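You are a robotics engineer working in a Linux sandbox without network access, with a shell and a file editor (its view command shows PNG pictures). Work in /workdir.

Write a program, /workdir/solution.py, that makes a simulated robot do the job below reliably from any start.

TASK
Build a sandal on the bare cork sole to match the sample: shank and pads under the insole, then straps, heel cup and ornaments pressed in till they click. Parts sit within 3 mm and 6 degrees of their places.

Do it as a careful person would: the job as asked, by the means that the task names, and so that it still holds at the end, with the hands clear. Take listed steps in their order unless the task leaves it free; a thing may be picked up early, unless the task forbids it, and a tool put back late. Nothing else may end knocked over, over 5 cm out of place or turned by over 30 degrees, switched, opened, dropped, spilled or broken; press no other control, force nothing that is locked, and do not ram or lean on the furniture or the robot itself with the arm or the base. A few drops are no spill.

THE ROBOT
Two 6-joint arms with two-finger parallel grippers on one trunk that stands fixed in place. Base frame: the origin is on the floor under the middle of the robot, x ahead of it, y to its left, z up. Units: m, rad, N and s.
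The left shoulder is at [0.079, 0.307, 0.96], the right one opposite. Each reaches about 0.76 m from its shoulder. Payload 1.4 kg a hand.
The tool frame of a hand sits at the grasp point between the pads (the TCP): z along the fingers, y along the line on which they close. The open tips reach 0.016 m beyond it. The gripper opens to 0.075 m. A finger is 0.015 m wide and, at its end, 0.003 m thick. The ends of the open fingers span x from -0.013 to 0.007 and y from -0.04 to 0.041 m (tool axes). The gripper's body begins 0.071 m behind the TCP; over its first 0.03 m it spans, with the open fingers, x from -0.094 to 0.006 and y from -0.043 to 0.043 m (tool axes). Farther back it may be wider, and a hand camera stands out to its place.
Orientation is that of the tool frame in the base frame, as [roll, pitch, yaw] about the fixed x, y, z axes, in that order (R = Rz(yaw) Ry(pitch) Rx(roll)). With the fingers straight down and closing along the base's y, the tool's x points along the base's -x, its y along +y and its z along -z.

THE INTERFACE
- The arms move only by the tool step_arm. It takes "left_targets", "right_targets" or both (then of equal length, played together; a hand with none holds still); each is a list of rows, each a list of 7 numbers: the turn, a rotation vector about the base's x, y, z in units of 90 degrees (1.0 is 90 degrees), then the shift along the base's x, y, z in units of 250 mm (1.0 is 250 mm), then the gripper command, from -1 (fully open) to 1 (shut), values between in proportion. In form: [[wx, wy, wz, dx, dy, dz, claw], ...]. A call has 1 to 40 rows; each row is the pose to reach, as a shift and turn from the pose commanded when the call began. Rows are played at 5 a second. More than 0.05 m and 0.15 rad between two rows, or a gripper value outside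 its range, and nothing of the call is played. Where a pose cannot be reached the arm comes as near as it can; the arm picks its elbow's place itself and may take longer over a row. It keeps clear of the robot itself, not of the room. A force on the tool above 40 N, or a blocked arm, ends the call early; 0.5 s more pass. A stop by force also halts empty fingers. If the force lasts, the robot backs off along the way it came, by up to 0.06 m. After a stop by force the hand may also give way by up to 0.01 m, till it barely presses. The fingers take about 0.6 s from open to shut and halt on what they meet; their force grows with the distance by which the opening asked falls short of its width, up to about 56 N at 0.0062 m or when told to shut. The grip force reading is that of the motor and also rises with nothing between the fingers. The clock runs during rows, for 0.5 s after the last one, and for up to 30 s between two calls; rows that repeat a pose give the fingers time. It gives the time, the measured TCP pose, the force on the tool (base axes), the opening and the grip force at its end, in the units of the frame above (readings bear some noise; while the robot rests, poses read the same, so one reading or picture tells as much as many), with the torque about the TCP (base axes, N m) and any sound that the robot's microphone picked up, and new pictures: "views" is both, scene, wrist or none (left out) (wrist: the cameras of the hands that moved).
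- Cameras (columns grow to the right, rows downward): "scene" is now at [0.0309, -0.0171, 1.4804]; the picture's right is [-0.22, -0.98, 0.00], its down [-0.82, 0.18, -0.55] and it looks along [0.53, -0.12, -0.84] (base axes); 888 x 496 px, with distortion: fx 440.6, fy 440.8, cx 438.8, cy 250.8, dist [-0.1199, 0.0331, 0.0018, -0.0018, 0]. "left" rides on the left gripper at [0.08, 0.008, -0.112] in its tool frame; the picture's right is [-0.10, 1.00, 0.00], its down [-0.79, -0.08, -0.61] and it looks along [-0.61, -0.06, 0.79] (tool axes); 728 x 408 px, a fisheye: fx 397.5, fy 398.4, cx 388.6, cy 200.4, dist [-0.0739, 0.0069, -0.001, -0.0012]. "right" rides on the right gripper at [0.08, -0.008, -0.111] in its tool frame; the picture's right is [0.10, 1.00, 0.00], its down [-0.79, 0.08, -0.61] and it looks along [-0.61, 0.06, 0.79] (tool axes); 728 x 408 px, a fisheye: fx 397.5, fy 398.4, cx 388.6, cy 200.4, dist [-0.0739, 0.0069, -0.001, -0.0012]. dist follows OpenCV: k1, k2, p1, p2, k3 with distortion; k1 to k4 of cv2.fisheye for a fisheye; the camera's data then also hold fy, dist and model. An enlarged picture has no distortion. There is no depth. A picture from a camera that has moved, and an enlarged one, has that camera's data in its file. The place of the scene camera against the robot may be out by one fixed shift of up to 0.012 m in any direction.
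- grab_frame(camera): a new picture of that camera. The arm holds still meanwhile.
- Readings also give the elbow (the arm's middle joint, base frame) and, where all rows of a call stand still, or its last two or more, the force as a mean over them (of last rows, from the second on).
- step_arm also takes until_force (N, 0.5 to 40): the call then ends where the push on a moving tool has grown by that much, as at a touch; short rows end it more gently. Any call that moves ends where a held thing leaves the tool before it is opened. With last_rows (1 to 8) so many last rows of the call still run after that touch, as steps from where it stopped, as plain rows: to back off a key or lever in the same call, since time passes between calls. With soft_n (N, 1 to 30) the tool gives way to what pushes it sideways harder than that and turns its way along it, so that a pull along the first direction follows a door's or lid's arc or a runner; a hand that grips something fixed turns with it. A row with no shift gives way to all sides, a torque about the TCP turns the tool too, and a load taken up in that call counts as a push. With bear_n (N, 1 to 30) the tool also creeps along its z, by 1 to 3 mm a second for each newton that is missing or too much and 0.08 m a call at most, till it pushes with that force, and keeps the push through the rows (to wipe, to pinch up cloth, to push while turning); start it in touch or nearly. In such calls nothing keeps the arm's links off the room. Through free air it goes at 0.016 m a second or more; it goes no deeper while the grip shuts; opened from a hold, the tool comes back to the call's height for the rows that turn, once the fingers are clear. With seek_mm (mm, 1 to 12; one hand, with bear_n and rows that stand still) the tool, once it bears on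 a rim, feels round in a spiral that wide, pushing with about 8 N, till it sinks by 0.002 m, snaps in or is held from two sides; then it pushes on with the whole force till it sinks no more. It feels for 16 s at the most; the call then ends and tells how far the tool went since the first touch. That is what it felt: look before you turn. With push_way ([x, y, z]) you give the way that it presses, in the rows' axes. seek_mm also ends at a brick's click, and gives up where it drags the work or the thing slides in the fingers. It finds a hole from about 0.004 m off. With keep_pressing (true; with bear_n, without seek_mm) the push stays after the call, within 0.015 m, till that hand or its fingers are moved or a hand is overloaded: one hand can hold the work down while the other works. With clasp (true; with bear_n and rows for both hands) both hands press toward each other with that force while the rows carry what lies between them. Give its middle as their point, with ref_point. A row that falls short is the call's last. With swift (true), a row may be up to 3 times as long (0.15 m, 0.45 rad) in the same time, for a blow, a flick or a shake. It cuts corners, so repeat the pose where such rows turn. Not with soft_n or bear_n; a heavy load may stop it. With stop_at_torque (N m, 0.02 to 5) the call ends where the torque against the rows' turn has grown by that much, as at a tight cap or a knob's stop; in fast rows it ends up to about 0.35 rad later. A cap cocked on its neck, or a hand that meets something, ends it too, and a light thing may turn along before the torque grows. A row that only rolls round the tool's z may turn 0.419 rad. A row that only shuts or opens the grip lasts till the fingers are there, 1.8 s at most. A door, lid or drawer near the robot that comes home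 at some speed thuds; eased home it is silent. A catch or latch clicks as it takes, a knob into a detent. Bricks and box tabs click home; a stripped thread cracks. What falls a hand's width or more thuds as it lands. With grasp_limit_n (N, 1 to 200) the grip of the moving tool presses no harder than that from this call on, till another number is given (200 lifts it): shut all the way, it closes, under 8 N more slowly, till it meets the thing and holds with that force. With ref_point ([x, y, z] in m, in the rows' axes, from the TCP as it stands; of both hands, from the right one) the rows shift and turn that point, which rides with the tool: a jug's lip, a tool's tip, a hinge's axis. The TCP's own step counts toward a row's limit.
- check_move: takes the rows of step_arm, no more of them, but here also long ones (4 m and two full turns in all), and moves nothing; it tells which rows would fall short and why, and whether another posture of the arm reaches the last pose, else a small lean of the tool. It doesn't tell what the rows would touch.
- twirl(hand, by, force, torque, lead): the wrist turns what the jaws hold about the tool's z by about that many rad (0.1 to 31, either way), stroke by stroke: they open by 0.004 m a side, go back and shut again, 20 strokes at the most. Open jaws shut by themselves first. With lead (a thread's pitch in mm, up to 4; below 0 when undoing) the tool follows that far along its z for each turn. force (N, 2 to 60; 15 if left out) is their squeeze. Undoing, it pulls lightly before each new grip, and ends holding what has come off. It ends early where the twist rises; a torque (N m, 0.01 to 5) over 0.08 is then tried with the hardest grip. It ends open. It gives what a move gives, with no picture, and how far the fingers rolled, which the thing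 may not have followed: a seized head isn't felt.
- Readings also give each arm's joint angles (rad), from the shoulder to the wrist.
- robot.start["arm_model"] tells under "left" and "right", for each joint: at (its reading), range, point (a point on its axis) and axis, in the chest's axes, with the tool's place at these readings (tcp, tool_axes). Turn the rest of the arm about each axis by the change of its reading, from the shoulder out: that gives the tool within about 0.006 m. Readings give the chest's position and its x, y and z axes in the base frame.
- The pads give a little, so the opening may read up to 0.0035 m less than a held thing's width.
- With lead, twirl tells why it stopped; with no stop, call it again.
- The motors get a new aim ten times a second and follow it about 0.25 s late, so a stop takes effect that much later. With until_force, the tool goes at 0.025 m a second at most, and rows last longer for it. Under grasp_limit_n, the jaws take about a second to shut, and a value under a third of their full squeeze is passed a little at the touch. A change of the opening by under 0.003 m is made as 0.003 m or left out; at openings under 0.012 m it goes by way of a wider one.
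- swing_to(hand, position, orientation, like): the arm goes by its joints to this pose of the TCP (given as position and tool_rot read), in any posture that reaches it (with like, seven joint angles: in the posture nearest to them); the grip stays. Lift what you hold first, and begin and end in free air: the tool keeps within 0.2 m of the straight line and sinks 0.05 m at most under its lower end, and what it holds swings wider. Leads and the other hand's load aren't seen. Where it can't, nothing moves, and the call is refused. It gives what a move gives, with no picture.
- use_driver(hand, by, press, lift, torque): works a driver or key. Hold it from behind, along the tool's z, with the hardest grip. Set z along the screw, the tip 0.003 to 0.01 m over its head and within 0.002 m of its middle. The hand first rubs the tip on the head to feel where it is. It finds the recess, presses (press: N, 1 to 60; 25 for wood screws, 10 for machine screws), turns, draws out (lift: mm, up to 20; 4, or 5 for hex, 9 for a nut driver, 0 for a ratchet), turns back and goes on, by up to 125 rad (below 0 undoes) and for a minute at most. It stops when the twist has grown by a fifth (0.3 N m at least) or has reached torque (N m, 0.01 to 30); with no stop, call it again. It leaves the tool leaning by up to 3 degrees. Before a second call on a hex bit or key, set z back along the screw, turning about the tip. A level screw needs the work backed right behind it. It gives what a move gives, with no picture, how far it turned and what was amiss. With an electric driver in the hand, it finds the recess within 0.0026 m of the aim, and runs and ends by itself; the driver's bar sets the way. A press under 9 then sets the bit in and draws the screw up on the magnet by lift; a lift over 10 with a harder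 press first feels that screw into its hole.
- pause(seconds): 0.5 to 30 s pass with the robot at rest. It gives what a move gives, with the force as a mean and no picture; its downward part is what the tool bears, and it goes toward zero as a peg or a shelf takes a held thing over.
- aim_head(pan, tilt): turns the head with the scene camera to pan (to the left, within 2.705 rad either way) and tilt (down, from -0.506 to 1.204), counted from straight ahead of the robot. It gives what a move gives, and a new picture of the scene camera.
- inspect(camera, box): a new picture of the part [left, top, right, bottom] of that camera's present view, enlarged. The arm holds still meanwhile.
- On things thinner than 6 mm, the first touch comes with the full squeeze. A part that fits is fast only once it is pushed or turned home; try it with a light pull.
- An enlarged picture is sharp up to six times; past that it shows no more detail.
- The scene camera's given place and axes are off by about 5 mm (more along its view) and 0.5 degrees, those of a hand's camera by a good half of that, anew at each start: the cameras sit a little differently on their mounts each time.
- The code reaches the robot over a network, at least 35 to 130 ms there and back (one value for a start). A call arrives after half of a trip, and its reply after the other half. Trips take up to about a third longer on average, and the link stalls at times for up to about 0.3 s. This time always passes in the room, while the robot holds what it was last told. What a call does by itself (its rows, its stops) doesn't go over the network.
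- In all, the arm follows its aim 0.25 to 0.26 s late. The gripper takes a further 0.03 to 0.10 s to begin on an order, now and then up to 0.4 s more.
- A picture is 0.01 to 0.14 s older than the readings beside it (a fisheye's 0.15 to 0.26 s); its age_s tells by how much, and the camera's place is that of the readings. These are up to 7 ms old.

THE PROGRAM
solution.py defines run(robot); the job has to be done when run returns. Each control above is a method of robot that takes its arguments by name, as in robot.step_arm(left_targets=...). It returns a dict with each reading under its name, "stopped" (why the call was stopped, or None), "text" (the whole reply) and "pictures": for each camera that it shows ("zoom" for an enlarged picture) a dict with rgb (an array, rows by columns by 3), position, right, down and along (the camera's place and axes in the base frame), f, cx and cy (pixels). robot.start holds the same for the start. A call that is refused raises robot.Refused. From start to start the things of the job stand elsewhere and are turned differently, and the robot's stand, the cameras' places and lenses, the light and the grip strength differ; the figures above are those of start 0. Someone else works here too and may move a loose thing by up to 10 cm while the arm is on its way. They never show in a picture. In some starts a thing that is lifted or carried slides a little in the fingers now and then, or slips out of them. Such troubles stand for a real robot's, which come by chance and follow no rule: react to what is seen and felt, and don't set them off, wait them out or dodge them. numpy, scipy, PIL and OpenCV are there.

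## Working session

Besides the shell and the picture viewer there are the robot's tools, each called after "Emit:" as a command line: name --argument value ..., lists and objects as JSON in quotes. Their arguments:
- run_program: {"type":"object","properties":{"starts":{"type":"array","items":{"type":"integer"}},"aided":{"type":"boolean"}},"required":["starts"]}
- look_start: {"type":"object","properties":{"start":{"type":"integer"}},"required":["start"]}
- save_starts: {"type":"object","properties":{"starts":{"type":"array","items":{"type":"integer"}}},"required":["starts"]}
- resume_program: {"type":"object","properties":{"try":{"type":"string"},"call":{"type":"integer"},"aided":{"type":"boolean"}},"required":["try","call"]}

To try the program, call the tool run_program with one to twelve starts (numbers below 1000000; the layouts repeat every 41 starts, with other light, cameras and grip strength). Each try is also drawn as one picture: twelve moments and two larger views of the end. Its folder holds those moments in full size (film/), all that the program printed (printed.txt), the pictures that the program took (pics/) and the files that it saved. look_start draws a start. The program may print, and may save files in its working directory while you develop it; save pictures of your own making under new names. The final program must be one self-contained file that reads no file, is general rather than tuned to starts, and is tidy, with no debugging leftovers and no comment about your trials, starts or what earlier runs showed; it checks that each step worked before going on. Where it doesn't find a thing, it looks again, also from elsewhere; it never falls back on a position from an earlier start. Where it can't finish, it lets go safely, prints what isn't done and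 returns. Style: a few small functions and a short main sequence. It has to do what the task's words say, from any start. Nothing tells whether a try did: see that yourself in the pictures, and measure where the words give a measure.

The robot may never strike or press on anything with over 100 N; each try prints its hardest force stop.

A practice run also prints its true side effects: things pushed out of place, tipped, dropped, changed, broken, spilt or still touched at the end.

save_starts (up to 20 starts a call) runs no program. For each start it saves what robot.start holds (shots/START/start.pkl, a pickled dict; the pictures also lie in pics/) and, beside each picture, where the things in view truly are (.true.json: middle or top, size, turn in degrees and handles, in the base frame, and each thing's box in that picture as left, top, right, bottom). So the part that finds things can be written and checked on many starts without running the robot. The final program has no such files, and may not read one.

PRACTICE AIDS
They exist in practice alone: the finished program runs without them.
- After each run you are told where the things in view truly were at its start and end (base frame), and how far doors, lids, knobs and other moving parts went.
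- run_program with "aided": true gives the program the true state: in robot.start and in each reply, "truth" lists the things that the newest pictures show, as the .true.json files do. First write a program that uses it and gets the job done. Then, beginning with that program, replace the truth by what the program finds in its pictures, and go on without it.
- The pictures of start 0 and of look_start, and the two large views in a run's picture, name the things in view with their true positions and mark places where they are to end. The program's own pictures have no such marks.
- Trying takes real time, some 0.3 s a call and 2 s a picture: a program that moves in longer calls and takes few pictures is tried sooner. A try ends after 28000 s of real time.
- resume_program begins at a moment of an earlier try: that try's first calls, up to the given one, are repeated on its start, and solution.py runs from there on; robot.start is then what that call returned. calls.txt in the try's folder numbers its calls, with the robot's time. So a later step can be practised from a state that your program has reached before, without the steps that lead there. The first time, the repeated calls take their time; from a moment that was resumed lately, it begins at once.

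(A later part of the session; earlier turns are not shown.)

```bash
cd /workdir; cat src/10_geom.py src/20_models.py src/30_vision.py
```

```text
import functools
import itertools

import cv2
import numpy as np
from scipy import ndimage, sparse
from scipy.interpolate import CubicSpline
from scipy.spatial.transform import Rotation

MM = 0.001
UP = np.array([0.0, 0.0, 1.0])


# ---------------------------------------------------------------- geometry

def turn(axis, angle):
    """Rotation matrices about axis 0, 1 or 2."""
    angle = np.asarray(angle, float)
    i, j = (axis + 1) % 3, (axis + 2) % 3
    R = np.zeros(angle.shape + (3, 3))
    R[..., axis, axis] = 1
    R[..., i, i] = R[..., j, j] = np.cos(angle)
    R[..., j, i] = np.sin(angle)
    R[..., i, j] = -np.sin(angle)
    return R


def pose(R=np.eye(3), p=(0, 0, 0)):
    R, p = np.asarray(R, float), np.asarray(p, float)
    T = np.zeros(np.broadcast_shapes(R.shape[:-2], p.shape[:-1]) + (4, 4))
    T[..., :3, :3], T[..., :3, 3], T[..., 3, 3] = R, p, 1
    return T


def shift(*p):
    return pose(p=np.ravel(p))


def inv(T):
    Rt = T[..., :3, :3].swapaxes(-1, -2)
    return pose(Rt, -(Rt @ T[..., :3, 3:])[..., 0])


def apply(T, points):
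    return points @ T[..., :3, :3].swapaxes(-1, -2) + T[..., None, :3, 3]


def unit(v):
    return v / (np.linalg.norm(v, axis=-1, keepdims=True) + 1e-12)


def rotvec(R):
    return Rotation.from_matrix(R[..., :3, :3]).as_rotvec()


def gap(A, B):
    """Shift and turn (6 numbers, in the parent's axes) that take pose B to pose A."""
    return np.r_[A[:3, 3] - B[:3, 3], rotvec(A[:3, :3] @ B[:3, :3].T)]


def nudged(T, d):
    return pose(Rotation.from_rotvec(d[3:]).as_matrix() @ T[:3, :3], T[:3, 3] + d[:3])


# ---------------------------------------------------------------- solids

TABLE, LEATHER, CORK, PIT, BLACK, BEIGE, WOOD, GOLD, SILVER, STEEL, BLUE, GREEN, FINGER, SHADE = range(14)
COLOURS = np.array([
    [140, 131, 112], [112, 64, 40], [140, 102, 60], [100, 74, 46], [34, 28, 24], [172, 144, 106],
    [132, 100, 64], [150, 108, 26], [138, 136, 134], [104, 102, 102], [48, 92, 140], [66, 102, 42],
    [44, 42, 42], [72, 40, 20]], float)


def area_vector(loop):
    return np.cross(loop, np.roll(loop, -1, axis=0)).sum(0) / 2


def loft(rings, material, caps=True):
    """Faces of the solid that runs through these rings of points (mm)."""
    rings = np.asarray(rings, float)
    sides = np.stack([rings[:-1], np.roll(rings[:-1], -1, 1), np.roll(rings[1:], -1, 1), rings[1:]], 2)
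    loops = list(sides.reshape(-1, 4, 3)) + [rings[0][::-1], rings[-1]]
    way = 1 if sum(area_vector(loop) @ loop.mean(0) for loop in loops) > 0 else -1
    return [(material, [loop[::way]]) for loop in (loops if caps else loops[:-2])]


def level(outline, z):
    return np.c_[outline, np.full(len(outline), z)]


def prism(outline, low, high, material, caps=True):
    return loft([level(outline, low), level(outline, high)], material, caps)


def pit(outline, low, high, material):
    """Walls of a hollow."""
    return [(material, [loop[::-1]]) for _, (loop,) in prism(outline, low, high, material, caps=False)]


def flat(outline, z, material, holes=()):
    loop = level(outline, z)
    return [(material, [loop[::1 if area_vector(loop)[2] > 0 else -1]] + [level(h, z) for h in holes])]


def oblong(w, h, x=0, y=0, r=0, steps=4):
    corners = np.array([[1, 1], [-1, 1], [-1, -1], [1, -1]]) * [w / 2 - r, h / 2 - r] + [x, y]
    if not r:
        return corners
    a = (np.arange(4)[:, None] + np.linspace(0, 1, steps + 1)) * np.pi / 2
    return (corners[:, None] + r * np.stack([np.cos(a), np.sin(a)], -1)).reshape(-1, 2)


def circle(r, x=0, y=0, n=24):
    a = np.arange(n) * 2 * np.pi / n
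    return np.c_[x + r * np.cos(a), y + r * np.sin(a)]


def lathe(profile, material, n=24, x=0):
    return loft([level(circle(r, x, 0, n), z) for r, z in profile], material)


def curve(points, count):
    """A smooth line through the points."""
    run = np.r_[0, np.cumsum(np.linalg.norm(np.diff(points, axis=0), axis=1))]
    return CubicSpline(run, points)(np.interp(np.linspace(0, len(run) - 1, count), np.arange(len(run)), run))


def moved(faces, T):
    return [(m, [loop @ T[:3, :3].T + T[:3, 3] / MM for loop in loops]) for m, loops in faces]


def loop_normals(loop):
    return unit(np.roll(loop, -1, 0) - np.roll(loop, 1, 0))[:, ::-1] * [1, -1]


def normals_of(line):
    d = unit(np.gradient(line, axis=0))
    return np.c_[d[:, 1], -d[:, 0]]


class Solid:
    """Flat faces with their colours, and the edges where they meet."""

    def __init__(self, faces):
        self.faces = faces
        self.material = np.array([m for m, _ in faces])
        self.normal = unit(np.array([area_vector(loops[0]) for _, loops in faces]))
        self.anchor = np.array([loops[0].mean(0) for _, loops in faces]) * MM
        loops = [(f, loop) for f, (_, ls) in enumerate(faces) for loop in ls]
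        ends = np.concatenate([np.stack([loop, np.roll(loop, -1, 0)], 1) for _, loop in loops])
        owner = np.concatenate([np.full(len(loop), f) for f, loop in loops])
        ids = np.unique(ends.reshape(-1, 3).round(4) + 0.0, axis=0, return_inverse=True)[1].reshape(-1, 2)
        _, self.first, edge = np.unique(np.sort(ids, 1), axis=0, return_index=True, return_inverse=True)
        self.ends = ends[self.first] * MM
        self.sides = np.stack([owner[self.first]] * 2, 1)
        self.sides[edge.ravel(), 1] = owner
        self.rims = sparse.csr_matrix((np.ones(len(owner), np.float32), (owner, edge.ravel())))
        a, b = self.sides.T
        self.sharp = (a == b) | (self.material[a] != self.material[b]) | ((self.normal[a] * self.normal[b]).sum(1) < 0.8)
        self.points = np.unique(self.ends.reshape(-1, 3), axis=0)
        self.low, self.high = self.points.min(0), self.points.max(0)
        self.middle = (self.low + self.high) / 2
        self.radius = np.linalg.norm(self.points - self.middle, axis=1).max()

    def skin(self):
        """Points on the surface, about a millimetre apart, and their materials."""
        points, materials = [], []
        for (material, loops), n in zip(self.faces, self.normal):
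            u = unit(loops[0][1] - loops[0][0])
            axes = np.stack([u, np.cross(n, u)])
            plane = [(loop - loops[0][0]) @ axes.T for loop in loops]
            low, size = plane[0].min(0), np.ptp(plane[0], axis=0) + 1e-6
            cells = np.ceil(size).astype(int)
            mask = cv2.fillPoly(np.zeros(cells[::-1] + 1, np.uint8),
                                [np.rint((p - low) / size * cells).astype(np.int32) for p in plane], 1)
            points.append((np.argwhere(mask)[:, ::-1] * size / cells + low) @ axes + loops[0][0])
            materials.append(np.full(len(points[-1]), material))
        points = np.concatenate(points)
        keep = np.unique(np.rint(points / 0.9).astype(int) @ [1, 1000, 1000000], return_index=True)[1]
        return points[keep] * MM, np.concatenate(materials)[keep]

    def hit(self, T, rays):
        """Depth and face met by each ray (x, y at depth 1) of a camera in whose frame this lies at T."""
        depth, face = np.full(len(rays), np.inf), np.full(len(rays), -1)
        ends = apply(T, self.ends)
        if ends[..., 2].max() < 0.02:
            return depth, face
        ends = (ends[..., :2] / np.maximum(ends[..., 2:], 0.005)).astype(np.float32)
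        near = np.flatnonzero(((rays >= ends.min((0, 1))) & (rays <= ends.max((0, 1)))).all(1))
        (x0, y0), (x1, y1) = ends.transpose(1, 2, 0)[..., None]
        x, y = rays[near].T.astype(np.float32)
        crossed = ((y0 > y) != (y1 > y)) & (((x1 - x0) * (y - y0) > (y1 - y0) * (x - x0)) == (y1 > y0))
        normal = self.normal @ T[:3, :3].T
        offset = (normal * apply(T, self.anchor)).sum(1)
        front = np.flatnonzero(offset < 0)
        f, r = np.nonzero((self.rims[front] @ crossed.astype(np.float32)).astype(np.int8) & 1)
        f, r = front[f], near[r]
        z = np.abs(offset[f] / ((normal[f, :2] * rays[r]).sum(1) + normal[f, 2] + 1e-12))
        order = np.argsort(-z)
        depth[r[order]], face[r[order]] = z[order], f[order]
        return depth, face


# ---------------------------------------------------------------- the things, measured in mm

TOP, FLOOR, TAB, PIN = 34.0, 31.1, 9.5, 5.2
OUTLINE = curve(np.array([
    (-0.7, -127.8), (-17.9, -122.3), (-26.6, -115.2), (-33.3, -104.1), (-37.2, -87.1), (-39.5, -59.7),
    (-41.7, -30.8), (-45.9, -1.4), (-48.9, 26.0), (-48.6, 48.6), (-44.4, 71.7), (-37.4, 91.2), (-27.2, 107.4),
    (-15.2, 119.1), (-3.3, 125.3), (8.7, 127.0), (18.4, 125.1), (28.0, 118.5), (37.1, 106.7), (44.6, 89.0),
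    (48.3, 68.9), (49.0, 44.9), (45.8, 20.4), (40.3, -9.2), (37.3, -34.7), (37.0, -63.7), (35.6, -88.6),
    (31.9, -104.3), (25.2, -115.3), (16.5, -122.4), (-0.7, -127.8)]), 91)[:-1]
SLOTS = {"heel cup": (-0.78, -82.0, 32.23, 10), "instep strap": (-2.0, -22.5, 34.94, 20),
         "wide strap": (-1.6, 29.7, 41.95, 28), "toe strap": (2.39, 73.8, 39.95, 12)}
POCKETS = {"shank": (oblong(14, 90), -1.62, -17.57, 6), "heel pad": (circle(18, n=16), -0.61, -90.86, 9),
           "forefoot pad": (oblong(52, 30, r=12), 0.38, 53.74, 9)}
ARCHES = {
    "toe strap": [(40.0, 9.5), (38.9, 16.3), (35.6, 22.1), (29.9, 27.0), (21.6, 30.7), (11.6, 33.1), (0, 34.0)],
    "wide strap": [(42.0, 9.5), (40.8, 23.1), (37.6, 33.5), (32.2, 41.7), (24.2, 47.5), (13.7, 50.6), (0, 51.8)],
    "instep strap": [(35.0, 9.5), (34.3, 29.3), (32.0, 46.4), (28.1, 59.8), (25.6, 64.7), (22.5, 68.6),
                     (18.7, 71.2), (14.2, 72.9), (0, 74.0)]}
CUP_WALL = [(32.6, 45.2, 28.9), (31.7, 36.9, 37.2), (30.4, 27.9, 43.8), (27.9, 19.6, 48.8), (23.7, 12.3, 52.4),
            (17.2, 5.9, 55.2), (9.1, 1.9, 56.8), (0, 0.1, 57.3)]


def mirrored(half):
    half = np.array(half, float)
    other = half[-2::-1].copy()
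    other[:, 0] *= -1
    return np.r_[half, other]


def inset(by, from_slots):
    """The sole's outline drawn in by so much, with a notch where a slot comes near."""
    line = OUTLINE + by * loop_normals(OUTLINE)
    for x, y, half, width in SLOTS.values():
        ends = y + np.array([-1, 1]) * (width / 2 + 3 + from_slots)
        for side, end in itertools.product((-1, 1), ends):
            after = np.roll(line, -1, 0)
            i = np.flatnonzero(((line[:, 1] > end) != (after[:, 1] > end)) & (line[:, 0] * side > 0))[0]
            cuts = [line[i] + (after[i] - line[i]) * (end + d - line[i, 1]) / (after[i, 1] - line[i, 1])
                    for d in (0.01 * -side * -1, 0.01 * -side)]
            if abs(cuts[0][0] - x) > half - 2 - from_slots:
                line = np.insert(line, i + 1, cuts, axis=0)
        beside = (line[:, 1] > ends[0]) & (line[:, 1] < ends[1])
        line[beside, 0] = x + np.clip(line[beside, 0] - x, 2 + from_slots - half, half - 2 - from_slots)
    return line


def sole_faces():
    slots = [oblong(10.8, 3.8, -0.75, -122.4)]
    slots += [oblong(3.8, width + 0.8, x + side * half, y) for x, y, half, width in SLOTS.values() for side in (-1, 1)]
    pockets = [(shape * (1 + 1.15 / np.ptp(shape, axis=0)) + [x, y], FLOOR - depth)
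               for shape, x, y, depth in POCKETS.values()]
    recess = inset(8.6, 0)
    faces = prism(OUTLINE, 0, 5.1, BLACK, False) + prism(OUTLINE, 5.1, 31, CORK, False)
    faces += prism(OUTLINE, 31, TOP, LEATHER, False) + flat(OUTLINE, TOP, LEATHER, [recess] + slots)
    faces += pit(recess, FLOOR, TOP, SHADE) + flat(recess, FLOOR, CORK, [shape for shape, _ in pockets])
    for slot in slots:
        faces += pit(slot, 24, TOP, SHADE) + flat(slot, 24, SHADE)
    for shape, low in pockets:
        faces += pit(shape, low, FLOOR, PIT) + flat(shape, low, PIT)
    return faces


def tab_faces(width, x, y=0.0, angle=0.0):
    rings = [level(oblong(1.2, width - 2.8), 0), level(oblong(3, width), 2), level(oblong(3, width), TAB - 0.001)]
    return moved(loft(rings, LEATHER), pose(turn(2, angle), [x * MM, y * MM, 0]))


def arch_of(name):
    line = curve(mirrored(ARCHES[name]), 2 * len(mirrored(ARCHES[name])) - 1)
    normals = normals_of(line)
    normals[[0, -1]] = (1, 0), (-1, 0)
    return line, normals


def strap_faces(name):
    width, (line, normals) = SLOTS[name][3], arch_of(name)
    rings = [[(x + i * nx * 1.48, j * (width / 2 + 2.95), z + i * nz * 1.48) for i, j in oblong(2, 2)]
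             for (x, z), (nx, nz) in zip(line, normals)]
    return loft(rings, LEATHER) + tab_faces(width, line[0, 0]) + tab_faces(width, -line[0, 0])


def cup_faces():
    wall = curve(mirrored(CUP_WALL), 29)
    rings = [[(*(point[:2] + i * normal * 1.35), z) for i, z in ((1, TAB), (-1, TAB), (-1, point[2]), (1, point[2]))]
             for point, normal in zip(wall, normals_of(wall))]
    return loft(rings, LEATHER) + tab_faces(10, 32.23, 40.4) + tab_faces(10, -32.23, 40.4) + tab_faces(10, 0, 0, np.pi / 2)


def stud_faces(radius, dome, pin, material):
    cap = [(dome * np.cos(a), 11 + 3.1 * np.sin(a)) for a in np.radians([0, 25, 50, 72])]
    return (lathe([(0.6 * pin, 0), (pin, 1.2), (pin, PIN - 0.001)], material, 12)
            + lathe([(radius, PIN), (radius, 10.5)] + cap, material))


def buckle_faces():
    half = mirrored([(25.5, 0), (24.7, 5.2), (20.8, 9.1), (14.2, 11.5), (8.0, 11.7), (0, 10.7)])
    line, a = curve(np.r_[half, -half[1:]], 41)[:-1], np.arange(12) * np.pi / 6
    plan = line[:, None] + 2.6 * np.cos(a)[:, None] * loop_normals(line)[:, None]
    rings = np.dstack([plan, 6 + 2.05 * np.sin(a) - 4 * (plan[..., 0] / 25) ** 2])
    faces = loft(np.r_[rings, rings[:1]], GOLD, False) + prism(oblong(22, 11.5), PIN, 7.8, GOLD)
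    faces += prism(oblong(8.7, 18), PIN + 0.1, 7.5, GOLD)
    return faces + sum((lathe([(0.3, 0.2), (1.4, 1.6), (1, 2.3), (1, PIN - 0.01)], STEEL, 12, x) for x in (-7, 7)), [])


def stand_faces():
    posts = prism(circle(6, 0, 7, 12), 6.01, 18, WOOD) + prism(circle(5, 0, 45, 12), 6.01, 18, WOOD)
    return prism(oblong(50, 150), 0, 6, WOOD) + prism(oblong(18, 64, 0, -38), 6.01, 18, WOOD) + posts


def seat(x, y, z):
    return shift(x * MM, y * MM, z * MM)


def on_strap(name):
    return SEATS[name] @ seat(0, 0, ARCHES[name][-1][1] + 1.5 - PIN)


SEATS = {name: seat(x, y, FLOOR - depth) for name, (_, x, y, depth) in POCKETS.items()}
SEATS["insole"] = seat(0, 0, FLOOR)
SEATS.update({name: seat(*SLOTS[name][:2], TOP - TAB) for name in ARCHES})
SEATS["heel cup"] = seat(-0.77, -122.4, TOP - TAB)
CARRIERS = {"small stud": "toe strap", "buckle": "wide strap", "large stud": "instep strap"}
SEATS.update({name: on_strap(strap) for name, strap in CARRIERS.items()})

FACES = {name: prism(shape, 0, depth, material)
         for (name, (shape, _, _, depth)), material in zip(POCKETS.items(), (STEEL, BLUE, GREEN))}
FACES.update({name: strap_faces(name) for name in ARCHES})
FACES.update({
    "sole": sole_faces(), "insole": prism(inset(9.6, 1), 0, 4, BEIGE), "heel cup": cup_faces(),
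    "small stud": stud_faces(7, 5.1, 2.1, GOLD), "large stud": stud_faces(11, 8, 3, SILVER), "buckle": buckle_faces(),
    "stand": stand_faces(), "block": prism(oblong(50, 30), 0, 12, WOOD), "rest": prism(oblong(30, 220), 0, 14, WOOD),
    "sign": loft([[(-20, y, 0), (20, y, 0), (0, y, 50)] for y in (-48, 48)], SILVER)})
FACES["sample"] = FACES["sole"] + sum((moved(FACES[name], T) for name, T in SEATS.items() if name not in POCKETS), [])
SOLIDS = {name: Solid(faces) for name, faces in FACES.items()}

FINGER_RINGS = [(16, 4.2, -3.8, 0.1, 1.8), (15.5, 6, -5.4, 0.1, 2.7), (2, 6, -17.7, 0.1, 5.2), (-11.4, 6.1, -29.9, 0.9, 7.6),
                (-24.3, 6.2, -41, 1.6, 12.9), (-47.6, 6.3, -63, 3, 22.6), (-62, 6.4, -90, 3.6, 25)]


@functools.lru_cache(maxsize=40)
def fingers(opening):
    """Both fingers in the tool frame, at this opening in mm."""
    return Solid(sum((loft([[(x, side * (opening / 2 + y), z)
                             for x, y in ((front, inner), (front, outer), (back, min(outer, inner + 3)), (back, inner))]
                            for z, front, back, inner, outer in FINGER_RINGS], FINGER) for side in (-1, 1)), []))


# ---------------------------------------------------------------- seeing

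def tone(rgb):
    """Brightness, redness and yellowness, such that light and colour cast only add to them."""
    r, g, b = np.moveaxis(np.log(np.asarray(rgb, np.float32) + 6), -1, 0)
    return np.stack([0.35 * (r + g + b) / 3, 1.3 * (r - g), 0.9 * (g - b)], -1).astype(np.float32)


TONES = tone(COLOURS)


class Picture:
    """A picture without distortion and its camera's pose in some frame."""

    def __init__(self, shot, T=None):
        self.T = pose(np.c_[shot["right"], shot["down"], shot["along"]], shot["position"]) if T is None else T
        self.f, self.centre = shot["f"], np.array([shot["cx"], shot["cy"]]) - 0.5
        self.rgb = np.asarray(shot["rgb"])
        self.size = np.array(self.rgb.shape[1::-1])
        self.blurs = {}

    def tones(self, blur):
        if blur not in self.blurs:
            self.blurs[blur] = tone(cv2.GaussianBlur(self.rgb.astype(np.float32), (0, 0), blur))
        return self.blurs[blur]

    def pixels(self, points):
        local = (points - self.T[:3, 3]) @ self.T[:3, :3]
        return local[..., :2] / np.maximum(local[..., 2:], 1e-3) * self.f + self.centre

    def read(self, pixels, blur):
        x, y = np.moveaxis(pixels.astype(np.float32), -1, 0)
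        return cv2.remap(self.tones(blur), x, y, cv2.INTER_LINEAR, borderMode=cv2.BORDER_REPLICATE)


class Outline:
    """Points on the visible edges of a solid, with the change of tone to be expected across each."""

    def __init__(self, picture, solid, T, others=(), count=400, margin=3):
        view = inv(picture.T)
        local = view @ T
        front = ((inv(local)[:3, 3] - solid.anchor) * solid.normal).sum(1) > 0
        a, b = front[solid.sides.T]
        edges = np.flatnonzero((a != b) | (a & solid.sharp))
        ends = picture.pixels(apply(T, solid.ends[edges]))
        along = ends[:, 1] - ends[:, 0]
        run = np.r_[0, np.cumsum(np.minimum(np.linalg.norm(along, axis=1), 1000))]
        at = np.arange(0.5, count) / count * run[-1]
        k = np.searchsorted(run, at) - 1
        edge, part = edges[k], (at - run[k]) / (run[k + 1] - run[k])
        points = solid.ends[edge, 0] + part[:, None] * (solid.ends[edge, 1] - solid.ends[edge, 0])
        depth, pixels = apply(local, points)[:, 2], picture.pixels(apply(T, points))
        normal = unit(along[k])[:, ::-1] * [1, -1]
        rays = (np.r_[pixels - 0.05 * normal, pixels + 0.05 * normal] - picture.centre) / picture.f
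        z, face = solid.hit(local, rays)
        own = face >= 0
        material = np.where(own, solid.material[face], TABLE)
        for other, place in others:
            z2, face2 = other.hit(view @ place, rays)
            nearer = z2 < z
            z[nearer], material[nearer], own[nearer] = z2[nearer], other.material[face2[nearer]], False
        z, own, material, face = (v.reshape(2, -1) for v in (z, own, material, face))
        on = own & (np.abs(z - depth) < 0.6 * MM)
        smooth = on.all(0) & (material[0] == material[1]) & (solid.normal[face].prod(0).sum(1) > 0.8)
        inside = ((pixels > margin) & (pixels < picture.size - margin)).all(1)
        keep = on.any(0) & (z.min(0) > depth - 0.6 * MM) & ~smooth & inside & (depth > 0.02)
        self.edge, self.part, self.points, self.normal = edge[keep], part[keep], points[keep], normal[keep]
        self.pixels, self.material, self.on = pixels[keep], material[:, keep], on[:, keep]
        self.change = TONES[self.material[1]] - TONES[self.material[0]]
        self.plain = np.linalg.norm(self.change, axis=1) < 0.05
        self.change[self.plain] = [0.1, 0, 0]
        self.spacing = run[-1] / count

    def strength(self, step):
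        """How well steps of tone, one set for each point, agree with those expected: 0 to 1."""
        shape = (-1,) + (1,) * (step.ndim - 2)
        size = np.linalg.norm(self.change, axis=1).reshape(shape)
        seen = np.einsum("n...k,nk->n...", step, unit(self.change).astype(np.float32))
        seen = np.where(self.plain.reshape(shape), np.abs(step[..., 0]), seen)
        return np.maximum(seen, 0) / (np.abs(seen) + 0.25 * size + 0.03)

    def measure(self, picture, reach):
        """Offset of the best edge within reach (pixels) along each point's normal, and its strength."""
        blur = 0.8 if reach < 10 else 1.5
        stride = max(0.5, reach / 16)
        s = np.arange(-reach, reach + 0.01, stride)
        line = self.pixels[:, None] + s[:, None] * self.normal[:, None]
        n, t = self.normal[:, None], self.normal[:, None, ::-1] * [1, -1]
        step = sum(picture.read(line + 1.3 * blur * n + k * t, blur) - picture.read(line - 1.3 * blur * n + k * t, blur)
                   for k in (-1.5, 0, 1.5)) / 3
        power = self.strength(step)
        peak = (power[:, 1:-1] >= power[:, :-2]) & (power[:, 1:-1] > power[:, 2:])
        best = np.argmax(peak * power[:, 1:-1] * (1 - 0.35 * (s[1:-1] / reach) ** 2), axis=1)
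        rows = np.arange(len(best))
        a, b, c = (power[rows, best + i] for i in range(3))
        offset = s[best + 1] + stride * np.clip(0.5 * (a - c) / np.minimum(a - 2 * b + c, -1e-6), -1, 1)
        return offset, b * peak[rows, best]


def slopes(picture, outline, T):
    """Pixels by which each outline point moves along its normal for a nudge of the pose T."""
    world = apply(T, outline.points)
    local = (world - picture.T[:3, 3]) @ picture.T[:3, :3]
    n = outline.normal
    g = np.c_[n, -(n * local[:, :2]).sum(1) / local[:, 2]] * (picture.f / local[:, 2:]) @ picture.T[:3, :3].T
    return np.c_[g, np.cross(world - T[:3, 3], g)]


def slide(picture, outline, reach):
    """The shift in the picture, up to reach pixels, at which the outline fits best, and how well."""
    stride = max(1.5, reach / 20)
    s = np.arange(-reach, reach + 0.01, stride)
    grid = np.stack(np.meshgrid(s, s), -1).reshape(-1, 2)
    blur = round(0.7 * stride * 2) / 2
    at, n = outline.pixels[:, None] + grid, 1.5 * blur * outline.normal[:, None]
    power = outline.strength(picture.read(at + n, blur) - picture.read(at - n, blur))
    weight = np.where(outline.plain, 0.3, 1.0)
    score = weight @ power / weight.sum() * (1 - 0.1 * (grid ** 2).sum(1) / reach ** 2)
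    return grid[score.argmax()], score.max()


class Fit:
    """The pose of a solid that best explains the edges in some pictures, given a guess and its spread."""

    def __init__(self, views, solid, guess, spread, reaches=(16, 8, 4, 3), start=None, count=500):
        self.T = guess if start is None else start
        prior = np.diag(1 / np.square(spread)) if np.ndim(spread) == 1 else spread
        self.quality, self.info, self.seen = 0.0, prior, 0
        for reach in reaches:
            outlines = [(p, Outline(p, solid, self.T, others, count)) for p, others in views]
            outlines = [(p, o) for p, o in outlines if len(o.points)]
            if sum(len(o.points) for _, o in outlines) < 15:
                self.quality = 0.0
                return
            J = np.concatenate([slopes(p, o, self.T) for p, o in outlines])
            offset, power = np.concatenate([o.measure(p, reach) for p, o in outlines], axis=1)
            plain = np.concatenate([o.plain for _, o in outlines])
            density = np.concatenate([np.full(len(o.points), min(1, o.spacing / 12)) for _, o in outlines])
            trust = np.clip(power / 0.6, 0, 1) ** 2 * np.where(plain, 0.3, 1) * density
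            d, pull = np.zeros(6), gap(guess, self.T)
            for scale in reach * np.geomspace(0.6, 0.2, 6):
                w = trust / (1 + ((offset - J @ d) / scale) ** 2) ** 2 / (0.7 * scale) ** 2
                self.info = J.T @ (w[:, None] * J) + prior
                d = np.linalg.solve(self.info, J.T @ (w * offset) + prior @ pull)
            self.T = nudged(self.T, d)
            good = (np.abs(offset - J @ d) < 1.5) & (power > 0.3)
            self.quality, self.seen = np.average(good, weights=np.where(plain, 0.1, 1)), len(good)
```

```bash
cd /workdir; cat dev/x0.py dev/arm0.py dev/ba.py dev/stitch.py dev/show.py dev/t5.py dev/m_finger.py; cat solution.py; cat mont.py build.py
```

```text
"""exploration helpers"""
import numpy as np, pickle, os, sys, time, cv2
from scipy.spatial.transform import Rotation as Rot
np.set_printoptions(precision=4,suppress=True,linewidth=200)
def T_(R=None,p=None):
    T=np.eye(4)
    if R is not None: T[:3,:3]=R
    if p is not None: T[:3,3]=p
    return T
def rv(v): return Rot.from_rotvec(v).as_matrix()
def vr(R): return Rot.from_matrix(R).as_rotvec()
def Rz(a): return rv([0,0,a])
def Ry(a): return rv([0,a,0])
def Rx(a): return rv([a,0,0])
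DOWN=np.diag([-1.,1,-1])
class Bot:
    def __init__(s,robot):
        s.r=robot; s.st=dict(robot.start); s.grip={'left':-1,'right':-1}; s.log=[]; s.n=0
    def call(s,name,tag=None,**k):
        t=time.time()
        r=getattr(s.r,name)(**k); s.n+=1
        s.st.update(r)
        e={kk:v for kk,v in s.st.items() if kk not in('pictures',)}
        e['pictures']=r.get('pictures',{}); e['call']=name; e['args']=k; e['tag']=tag; e['n']=s.n; e['wall']=time.time()-t
        s.log.append(e)
        return r
    def save(s): pickle.dump(s.log,open('log.pkl','wb'))
    def pose(s,h): return T_(Rot.from_euler('xyz',s.st[h+'_tool_rot']).as_matrix(),s.st[h+'_position'])
    def rel(s,h,dp,dr=(0,0,0),grip=None,step=0.04,astep=0.13,hold=0,**k):
        if grip is not None: s.grip[h]=grip
        dp=np.array(dp,float);dr=np.array(dr,float)
        n=int(max(1,np.ceil(np.linalg.norm(dp)/step),np.ceil(np.linalg.norm(dr)/astep)))
        rows=[list(dr*(i/n)/(np.pi/2))+list(dp*(i/n)/0.25)+[s.grip[h]] for i in range(1,n+1)]
        rows+=[rows[-1]]*hold
        r=s.call('step_arm',**{h+'_targets':[[float(x) for x in row] for row in rows]},**k)
        if r['stopped']: print('STOP',r['stopped'])
        return r
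    def go(s,h,T,it=1,**k):
        for i in range(it):
            P=s.pose(h)
            r=s.rel(h,T[:3,3]-P[:3,3],vr(T[:3,:3]@P[:3,:3].T),**k)
            P=s.pose(h)
            print(h,'err',(P[:3,3]-T[:3,3])*1000,np.degrees(vr(P[:3,:3]@T[:3,:3].T)),'F',s.st[h+'_ft_force'],'t',s.st['time_s'],round(s.log[-1]['wall'],2))
        return r
    def zoom(s,cam,box,tag=None):
        return s.call('inspect',tag=tag,camera=cam,box=[int(x) for x in box])['pictures']['zoom']
    def frame(s,cam,tag=None):
        return s.call('grab_frame',tag=tag,camera=cam)['pictures'][cam]
def camT(p): return T_(np.array([p['right'],p['down'],p['along']]).T,p['position'])
def project(p,X,T=None):
    T=camT(p) if T is None else T
    Y=(np.atleast_2d(X)-T[:3,3])@T[:3,:3]
    x=Y[:,:2]/Y[:,2:]
    m=p.get('model'); d=p.get('dist')
    if m=='fisheye':
        r=np.linalg.norm(x,axis=1,keepdims=True)+1e-12; th=np.arctan(r)
        x=x/r*th*(1+d[0]*th**2+d[1]*th**4+d[2]*th**6+d[3]*th**8)
    elif m=='radial':
        r2=(x**2).sum(1,keepdims=True); a,b=x[:,:1],x[:,1:]
        x=x*(1+d[0]*r2+d[1]*r2**2+d[4]*r2**3)+np.hstack([2*d[2]*a*b+d[3]*(r2+2*a*a),d[2]*(r2+2*b*b)+2*d[3]*a*b])
    return x*[p['f'],p.get('fy',p['f'])]+[p['cx'],p['cy']]
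from x0 import *
def rot(axis,a):
    a=np.asarray(a,float); c,s=np.cos(a),np.sin(a); R=np.zeros(a.shape+(3,3)); i,j=(axis+1)%3,(axis+2)%3
    R[...,axis,axis]=1;R[...,i,i]=c;R[...,j,j]=c;R[...,j,i]=s;R[...,i,j]=-s
    return R
R0=np.array([[0,0,1.],[0,1,0],[-1,0,0]])
L1=0.264; FX,FZ=0.245,0.06; L2=np.hypot(FX,FZ); A2=np.arctan2(FZ,FX); L3=0.074; TZ,TX=0.1663,0.044
class Arm:
    """u = yaw, shoulder, elbow, wrist pitch, wrist yaw, roll"""
    def __init__(s,b,h):
        s.b=b;s.h=h;s.sg=1 if h=='right' else -1
        s.base=np.array([0.06,-0.3*s.sg,0.96])
        r=np.array([[-2.583,3.019],[-1.536,2.059],[0.035,3.054],[-1.536,1.536],[-1.536,1.536],[-2.059,2.059]]); r[0]=np.sort(r[0]*s.sg); s.lo,s.hi=r.T
        s.cmd=None; s.grip=-1
    def fk(s,u,jac=False):
        u=np.asarray(u,float); a=u[...,1]; b=a+u[...,2]-np.pi/2; th=b+u[...,3]
        Z=rot(2,u[...,0]); pts=[]
        r=0.02+0*a;z=0*a
        P=lambda r,z: s.base+Z[...,0]*r[...,None]+np.array([0,0,1.])*z[...,None]
        p2=P(r,z); r=r+L1*np.sin(a); z=z+L1*np.cos(a); p3=P(r,z)
        r=r+L2*np.cos(A2-b); z=z+L2*np.sin(A2-b); p4=P(r,z)
        W=P(r+L3*np.cos(th),z-L3*np.sin(th))
        R4=Z@rot(1,th); R5=R4@rot(2,u[...,4]); R=R5@rot(0,u[...,5])@R0
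        T=np.zeros(u.shape[:-1]+(4,4)); T[...,:3,:3]=R; T[...,:3,3]=W+TZ*R[...,2]+TX*R[...,0]; T[...,3,3]=1
        if not jac: return T
        pts=np.stack([s.base+0*W,p2,p3,p4,W,W],-2); ax=np.stack([Z[...,2],Z[...,1],Z[...,1],Z[...,1],R4[...,2],R5[...,0]],-2)
        J=np.concatenate([np.cross(ax,T[...,None,:3,3]-pts),ax],-1).swapaxes(-1,-2)
        return T,J,pts
    def ik(s,T):
        R=T[...,:3,:3]; W=T[...,:3,3]-TZ*R[...,2]-TX*R[...,0]-s.base
        yaw=np.arctan2(W[...,1],W[...,0]); M=rot(2,-yaw)@R@R0.T
        wy=np.arcsin(np.clip(M[...,1,0],-1,1)); th=np.arctan2(-M[...,2,0],M[...,0,0]); ro=np.arctan2(-M[...,1,2],M[...,1,1])
        r=np.hypot(W[...,0],W[...,1])-0.02-L3*np.cos(th); z=W[...,2]+L3*np.sin(th); d=np.hypot(r,z)
        a=np.arctan2(r,z)-np.arccos(np.clip((L1**2+d**2-L2**2)/(2*L1*d),-1,1))
        b=A2-np.arctan2(z-L1*np.cos(a),r-L1*np.sin(a))
        u=np.stack([yaw,a,b-a+np.pi/2,th-b,wy,ro],-1)
        m=np.minimum(np.minimum(u-s.lo,s.hi-u).min(-1),(L1+L2-d)*8)
        return u,m
    def pose(s): return s.b.pose(s.h)
    def q(s): return s.ik(s.pose())[0]
    def swing(s,T):
        s.b.call('swing_to',hand=s.h,position=[float(x) for x in T[:3,3]],orientation=[float(x) for x in Rot.from_matrix(T[:3,:3]).as_euler('xyz')]); s.cmd=T.copy()
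    def rows(s,Ts,tag=None,**k):
        rows=[[float(x) for x in np.r_[vr(T[:3,:3]@s.cmd[:3,:3].T)/(np.pi/2),(T[:3,3]-s.cmd[:3,3])/0.25,s.grip]] for T in Ts]
        r=s.b.call('step_arm',tag=tag,**{s.h+'_targets':rows},**k); s.cmd=Ts[-1].copy(); s.b.log[-1]['cmd']=(s.h,s.cmd)
        if r['stopped']: print('STOP',r['stopped'])
        return r
    def joint(s,u,hold=0,**k):
        u0=s.ik(s.cmd)[0]; n=1
        while True:
            Ts=s.fk(u0+np.linspace(0,1,n+1)[:,None]*(u-u0))
            if np.linalg.norm(np.diff(Ts[:,:3,3],axis=0),axis=1).max()<0.045 and Rot.from_matrix(Ts[1:,:3,:3]@Ts[:-1,:3,:3].swapaxes(1,2)).magnitude().max()<0.14: break
            n+=1
        Ts=list(Ts[1:])+[Ts[-1]]*hold
        while len(Ts)>20: s.rows(Ts[:20]); Ts=Ts[20:]
        return s.rows(Ts,**k)
    def go(s,T,**k):
        u,m=s.ik(T)
        if m<0: print('UNREACH',m,u)
        return s.joint(u,**k)
    def via(s,T,z=0.93,**k):
        for X in (s.cmd,T):
            X=X.copy()
            for zz in np.arange(z,X[2,3],-0.01):
                Y=X.copy();Y[2,3]=zz
                if s.ik(Y)[1]>0.03: X=Y;break
            s.go(X)
        return s.go(T,**k)
def mount(b,h):
    return np.linalg.inv(T_(Rot.from_euler('xyz',b.r.start[h+'_tool_rot']).as_matrix(),b.r.start[h+'_position']))@camT(b.r.start['pictures'][h])
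def look_poses(arm,M,target,az,el,dist,zmin=0.82):
    """tool pose whose camera sees target from direction (az,el), a little above the fingertips in the picture"""
    d=-np.array([np.cos(el)*np.cos(az),np.cos(el)*np.sin(az),np.sin(el)]); best=None
    c=np.array([0,-0.22,1.]);c/=np.linalg.norm(c)
    Ra=Rot.align_vectors([d],[c])[0].as_matrix()
    for ro in np.arange(0,2*np.pi,0.1):
        T=T_(rv(d*ro)@Ra,target-d*dist)@np.linalg.inv(M)
        u,m=arm.ik(T)
        pts=np.array([[0,.045,.016],[0,-.045,.016],[-.094,.05,-.071],[-.094,-.05,-.071],[.1,0,-.11],[-.044,0,-.25]])@T[:3,:3].T+T[:3,3]
        if m<0.05 or pts[:,2].min()<zmin or pts[:,0].max()>0.68 or pts[:,0].min()<0.2 or np.abs(pts[:,1]).max()>0.58: continue
        sc=min(m,0.4)+min(pts[:,2].min(),0.88)*5
        if best is None or sc>best[0]: best=(sc,T)
    return None if best is None else best[1]
import sys,pickle,json; sys.path[:0]=['/workdir','/workdir/dev']
from sol import *
from mont import mont
np.set_printoptions(precision=3,suppress=True,linewidth=200)
def load(run): return pickle.load(open(f'/workdir/runs/{run}/log.pkl','rb'))
def toolT(e,h): return pose(Rotation.from_euler('xyz',e[h+'_tool_rot']).as_matrix(),e[h+'_position'])
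def raw_ends(faces): return np.concatenate([np.stack([l,np.roll(l,-1,0)],1) for _,ls in faces for l in ls])*MM
def draw(p,solid,T,others=(),scale=1,crop=True,pad=25,count=900,gamma=0.7):
    o=Outline(p,solid,T,others,count); im=(255*(p.rgb/255.)**gamma).astype(np.uint8); px=o.pixels
    off,pw=o.measure(p,3) if len(px) else ([],[])
    if crop and len(px):
        lo=np.maximum(px.min(0)-pad,0).astype(int); hi=np.minimum(px.max(0)+pad,p.size).astype(int); im=im[lo[1]:hi[1],lo[0]:hi[0]]; px=px-lo
    if scale>20: scale=scale/max(im.shape)
    im=cv2.resize(im,None,fx=scale,fy=scale,interpolation=cv2.INTER_CUBIC)
    for x,a,b in zip((px+0.5)*scale-0.5,off,pw):
        cv2.circle(im,tuple((x*16).astype(int)),12,(0,255,0) if abs(a)<1 and b>0.3 else (255,0,255),-1,cv2.LINE_AA,4)
    return im
def coarse(p,solid,T,reach=60,others=()):
    o=Outline(p,solid,T,others,200,margin=-40); d,s=slide(p,o,reach)
    c=apply(T,solid.middle[None])[0]; z=apply(inv(p.T),c[None])[0,2]
    # turn about the camera
    v=c-p.T[:3,3]; v2=v+p.T[:3,:2]@d*z/p.f; R=Rotation.align_vectors([v2],[v])[0].as_matrix()
    return pose(R,p.T[:3,3]-R@p.T[:3,3])@T,s
def bundle(build,x0,sig,views,reaches=(8,6,4,3,3),count=1500,extra=None,x=None,plainw=0.3):
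    """views: list of dict(p,T,guess,spread,others)"""
    x0=np.array(x0,float); x=x0.copy() if x is None else np.array(x,float); sig=np.array(sig,float); n=len(x)
    for reach in reaches:
        faces=build(x); S=Solid(faces); E0=raw_ends(faces)[S.first]
        dE=np.stack([(raw_ends(build(x+np.eye(n)[i]*1e-4))[S.first]-E0)/1e-4 for i in range(n)],-1)
        rows=[]
        for v in views:
            o=Outline(v['p'],S,v['T'],v.get('others',()),count); J=slopes(v['p'],o,v['T']); off,pw=o.measure(v['p'],reach)
            dP=dE[o.edge,0]*(1-o.part[:,None,None])+dE[o.edge,1]*o.part[:,None,None]
            Jx=np.einsum('nk,nkp->np',J[:,:3]@v['T'][:3,:3],dP)
            rows.append((J,Jx,off,np.clip(pw/0.6,0,1)**2*np.where(o.plain,plainw,1)*min(1,o.spacing/8)))
        m=len(views); d=np.zeros(n+6*m)
        for scale in reach*np.geomspace(0.6,0.2,6):
            H=np.zeros((n+6*m,)*2); g=np.zeros(n+6*m); H[:n,:n]=np.diag(1/sig**2); g[:n]=(x0-x)/sig**2
            if extra is not None:
                r0=extra(x); A=np.stack([(extra(x+np.eye(n)[i]*1e-4)-r0)/1e-4 for i in range(n)],-1); H[:n,:n]+=A.T@A; g[:n]-=A.T@r0
            res=[]
            for k,(J,Jx,off,tr) in enumerate(rows):
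                idx=np.r_[np.arange(n),n+6*k+np.arange(6)]; A=np.c_[Jx,J]; r=off-A@d[idx]; w=tr/(1+(r/scale)**2)**2/(0.7*scale)**2
                H[np.ix_(idx,idx)]+=A.T@(w[:,None]*A); g[idx]+=A.T@(w*off); P=1/np.square(views[k]['spread'])
                H[idx[n:],idx[n:]]+=P; g[idx[n:]]+=P*gap(views[k]['guess'],views[k]['T']); res.append((np.average(np.abs(r)<1,weights=tr+1e-9),np.sqrt(np.average(r**2,weights=w+1e-12))))
            d=np.linalg.solve(H,g)
        x+=d[:n]
        for k,v in enumerate(views): v['T']=nudged(v['T'],d[n+6*k:n+6*k+6])
        print('reach',reach,'inl/rms',np.mean(res,0),'dx',np.abs(d[:n]).max().round(3),flush=True)
    print(np.array(res)[:,0].round(2))
    return x,np.sqrt(np.diag(np.linalg.inv(H))[:n])
from ba import *
def topview(shots,res=0.0006,x=(0.1,0.92),y=(-0.75,0.75)):
    C=np.array(shots[0]['position']); f=(C[2]-0.74)/res
    R=np.array([[0,-1,0],[-1,0,0],[0,0,-1.]]).T
    W,H=int((y[1]-y[0])/res),int((x[1]-x[0])/res); cx,cy=(y[1]-C[1])/res,(x[1]-C[0])/res
    K=np.array([[f,0,cx-.5],[0,f,cy-.5],[0,0,1]]); out=np.zeros((H,W,3),np.uint8)
    for s in shots:
        p=Picture(s); Hm=np.array([[p.f,0,p.centre[0]],[0,p.f,p.centre[1]],[0,0,1]])@p.T[:3,:3].T@R@np.linalg.inv(K)
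        cv2.warpPerspective(p.rgb,Hm,(W,H),out,cv2.INTER_LINEAR|cv2.WARP_INVERSE_MAP,cv2.BORDER_TRANSPARENT)
    return dict(rgb=out,position=C,right=R[:,0],down=R[:,1],along=R[:,2],f=f,cx=cx,cy=cy)
if __name__=='__main__':
    ims=[];lab=[]
    for r in sys.argv[1:]:
        L=load(r); t=topview([e['pictures']['zoom'] for e in L if e['tag']==('tile',)]); ims.append(t['rgb']); lab.append(r)
    mont(ims,'/workdir/v/m.png',2,0.38,lab)
import sys; sys.path.insert(0,'dev'); sys.path.insert(0,'.')
from arm0 import *
from mont import mont
L=pickle.load(open(sys.argv[1]+'/log.pkl','rb'))
ims=[];lab=[];c=int(sys.argv[4])
for e in L:
    if e['n'] in map(int,sys.argv[5:]) and 'zoom' in e['pictures']:
        im=e['pictures']['zoom']['rgb']; im=im[c:728-c,c:728-c]; im=(255*(im/255.)**0.75).astype(np.uint8)
        ims.append(im); lab.append(f"{e['n']} {e['tag'][1]}")
mont(ims,'v/m.png',int(sys.argv[2]),float(sys.argv[3]),lab)
import time; t=time.time()
from ba import *
print(time.time()-t)
for n,S in SOLIDS.items(): t=time.time(); k=len(S.skin[0]); print(n,len(S.faces),(S.high-S.low)*1e3,k,round(time.time()-t,2))
ims=[]
L=load('009_start1'); 
for e in L:
    if e['n'] in(51,59,130,138):
        p=Picture(e['pictures']['zoom']); tr=[t for t in e['truth'] if 'finished' in t['name']] if isinstance(e['truth'],list) else []
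        print(tr); tr=tr[0]; S=SOLIDS['sample']; T0=pose(turn(2,np.radians(tr['yaw'])),[*tr['centre'][:2],0.74]); T,s=coarse(p,S,T0,50)
        t=time.time(); f=Fit([(p,())],S,T0,[.02]*3+[.1]*3,(16,12,8,6,4,3),T,count=1500); print(f.quality,time.time()-t); ims.append(draw(p,S,f.T,scale=900,count=3000))
mont(ims,'/workdir/v/m.png',2,1)
from ba import *
# rings: z, xhi, xlo, yin, yout_hi
R0=np.array([(16,4.5,-4.5,0,1.8),(14.5,6,-6,0,2),(2,6,-11,0,4),(-10,6,-23,.3,7),(-25,6,-41,1.2,15),(-45,6,-63,2.2,25),(-55,6,-75,2.7,28)],float)
def faces(x,w):
    R=R0+x.reshape(R0.shape); F=[]
    for s in(1,-1): F+=loft([[(a,s*(w/2+i),z),(a,s*(w/2+o),z),(b,s*(w/2+min(o,i+3)),z),(b,s*(w/2+i),z)] for z,a,b,i,o in R],FINGER)
    return F
BAR=Solid(prism(oblong(14,90,8,0),-75,-56,BLACK))
def views_of(run):
    L=load(run); out=[]
    for e in L:
        if e['tag'] and e['tag'][0]=='own':
            h=e['tag'][1]; p=Picture(e['pictures']['zoom']); p.T=inv(toolT(e,h))@p.T; out.append(dict(p=p,w=e[h+'_width']*1000,h=h,run=run))
    return out
if __name__=='__main__':
    V=sum([views_of(f'011_start{s}') for s in range(10)],[])
    print([round(v['w'],1) for v in V])
    x=np.zeros(R0.size); sp=np.array([.003]*3+[.01]*3)
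    groups=[V[i:i+2] for i in range(0,len(V),2)]; Ts=[np.eye(4) for g in groups]; n=len(x)
    sig=np.tile([1,1.5,3,.5,2.],(len(R0),1)); sig[0,0]=.2; sig[:2,3]=.1; sig[1,1]=.3; sig=sig.ravel()
    for reach in(30,24,16,12,8,8,6,4,4,3,3):
        rows=[]
        cache={}
        for k,g in enumerate(groups):
            for v in g:
                w=round(v['w'],1)
                if w not in cache:
                    f=faces(x,w); S=Solid(f); E0=raw_ends(f)[S.first]; cache[w]=S,np.stack([(raw_ends(faces(x+np.eye(n)[i]*1e-4,w))[S.first]-E0)/1e-4 for i in range(n)],-1)
                S,dE=cache[w]; o=Outline(v['p'],S,Ts[k],(),600); J=slopes(v['p'],o,Ts[k]); off,pw=o.measure(v['p'],reach)
                dP=dE[o.edge,0]*(1-o.part[:,None,None])+dE[o.edge,1]*o.part[:,None,None]
                rows.append((k,J,np.einsum('nk,nkp->np',J[:,:3],dP),off,np.clip(pw/.6,0,1)**2*np.where(o.plain,0.0 if reach>6 else .2,1)*(o.pixels[:,1]<500)*min(1,o.spacing/8)))
        m=len(groups); d=np.zeros(n+6*m)
        for scale in reach*np.geomspace(.6,.2,6):
            H=np.zeros((n+6*m,)*2); gg=np.zeros(n+6*m); H[:n,:n]=np.diag(1/sig**2); gg[:n]=-x/sig**2; res=[]
            for k,J,Jx,off,tr in rows:
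                idx=np.r_[np.arange(n),n+6*k+np.arange(6)]; A=np.c_[Jx,J]; r=off-A@d[idx]; w=tr/(1+(r/scale)**2)**2/(.7*scale)**2
                H[np.ix_(idx,idx)]+=A.T@(w[:,None]*A); gg[idx]+=A.T@(w*off); res.append((np.average(np.abs(r)<1,weights=tr+1e-9),np.sqrt(np.average(r**2,weights=w+1e-12))))
            for k in range(m):
                i=n+6*k+np.arange(6); H[i,i]+=1/sp**2; gg[i]+=gap(np.eye(4),Ts[k])/sp**2
            d=np.linalg.solve(H,gg)
        x+=d[:n]; Ts=[nudged(T,d[n+6*k:n+6*k+6]) for k,T in enumerate(Ts)]; print(reach,np.mean(res,0))
    print((R0+x.reshape(R0.shape)).round(2)); print(np.sqrt(np.diag(np.linalg.inv(H))[:n]).reshape(R0.shape))
    D=np.array([gap(T,np.eye(4)) for T in Ts])*[1e3,1e3,1e3,57,57,57]; print(D,D.mean(0),D.std(0))
    mont([draw(v['p'],Solid(faces(x,v['w'])),Ts[i//2],crop=False,count=600) for i,v in enumerate(V[:4])],'/workdir/v/m.png',2,1.1)
import sys; sys.path.insert(0,'/workdir/dev')
from arm0 import *
def box(p,pts):
    px=project(p,pts); lo,hi=px.min(0),px.max(0); H,W=p['rgb'].shape[:2]
    return [max(0,lo[0]),max(0,lo[1]),min(W,hi[0]+1),min(H,hi[1]+1)]
def run(robot):
    b=Bot(robot); b.log.append(dict(robot.start,n=0,tag=None,call='start'))
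    try:
        A={h:Arm(b,h) for h in('left','right')}; M={h:mount(b,h) for h in A}
        for h in A: A[h].swing(T_(DOWN,[0.24,0.44*-A[h].sg,0.99]))
        p=b.call('aim_head',pan=0,tilt=1.0,tag=('head',))['pictures']['scene']
        for x0,x1 in((0.12,0.34),(0.33,0.57),(0.56,0.9)):
            for y0,y1 in((-0.72,-0.23),(-0.24,0.24),(0.23,0.72)):
                b.zoom('scene',box(p,[[x,y,0.74] for x in(x0,x1) for y in(y0,y1)]),tag=('tile',))
        for h in A:
            A[h].go(T_(DOWN@Ry(0.5),[0.36,0.25*-A[h].sg,0.92]))
            for g in(-1,0.3):
                A[h].grip=g; A[h].rows([A[h].cmd]*5); b.zoom(h,[230,70,540,380],tag=('own',h))
            A[h].grip=-1; A[h].go(T_(DOWN,[0.24,0.44*-A[h].sg,0.99]))
    finally: b.save()
import sys, numpy as np
from PIL import Image, ImageDraw
def mont(files,out,cols=2,scale=1.0,labels=None):
    ims=[Image.open(f).convert('RGB') if isinstance(f,str) else Image.fromarray(f) for f in files]
    ims=[i.resize((int(i.width*scale),int(i.height*scale)),Image.LANCZOS) for i in ims]
    w=max(i.width for i in ims);h=max(i.height for i in ims)
    rows=(len(ims)+cols-1)//cols
    M=Image.new('RGB',(w*cols,h*rows))
    d=ImageDraw.Draw(M)
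    for k,i in enumerate(ims):
        M.paste(i,((k%cols)*w,(k//cols)*h))
        lab=labels[k] if labels else (files[k][-40:] if isinstance(files[k],str) else str(k))
        d.text(((k%cols)*w+3,(k//cols)*h+3),lab,fill=(255,255,0))
    M.save(out)
if __name__=='__main__':
    mont(sys.argv[4:],sys.argv[1],int(sys.argv[2]),float(sys.argv[3]))
import glob,sys
fs=sorted(glob.glob('/workdir/src/*.py'))
s=''.join(open(f).read() for f in fs)
open('/workdir/sol.py','w').write(s)
if len(sys.argv)>1: open('/workdir/solution.py','w').write(s)
```

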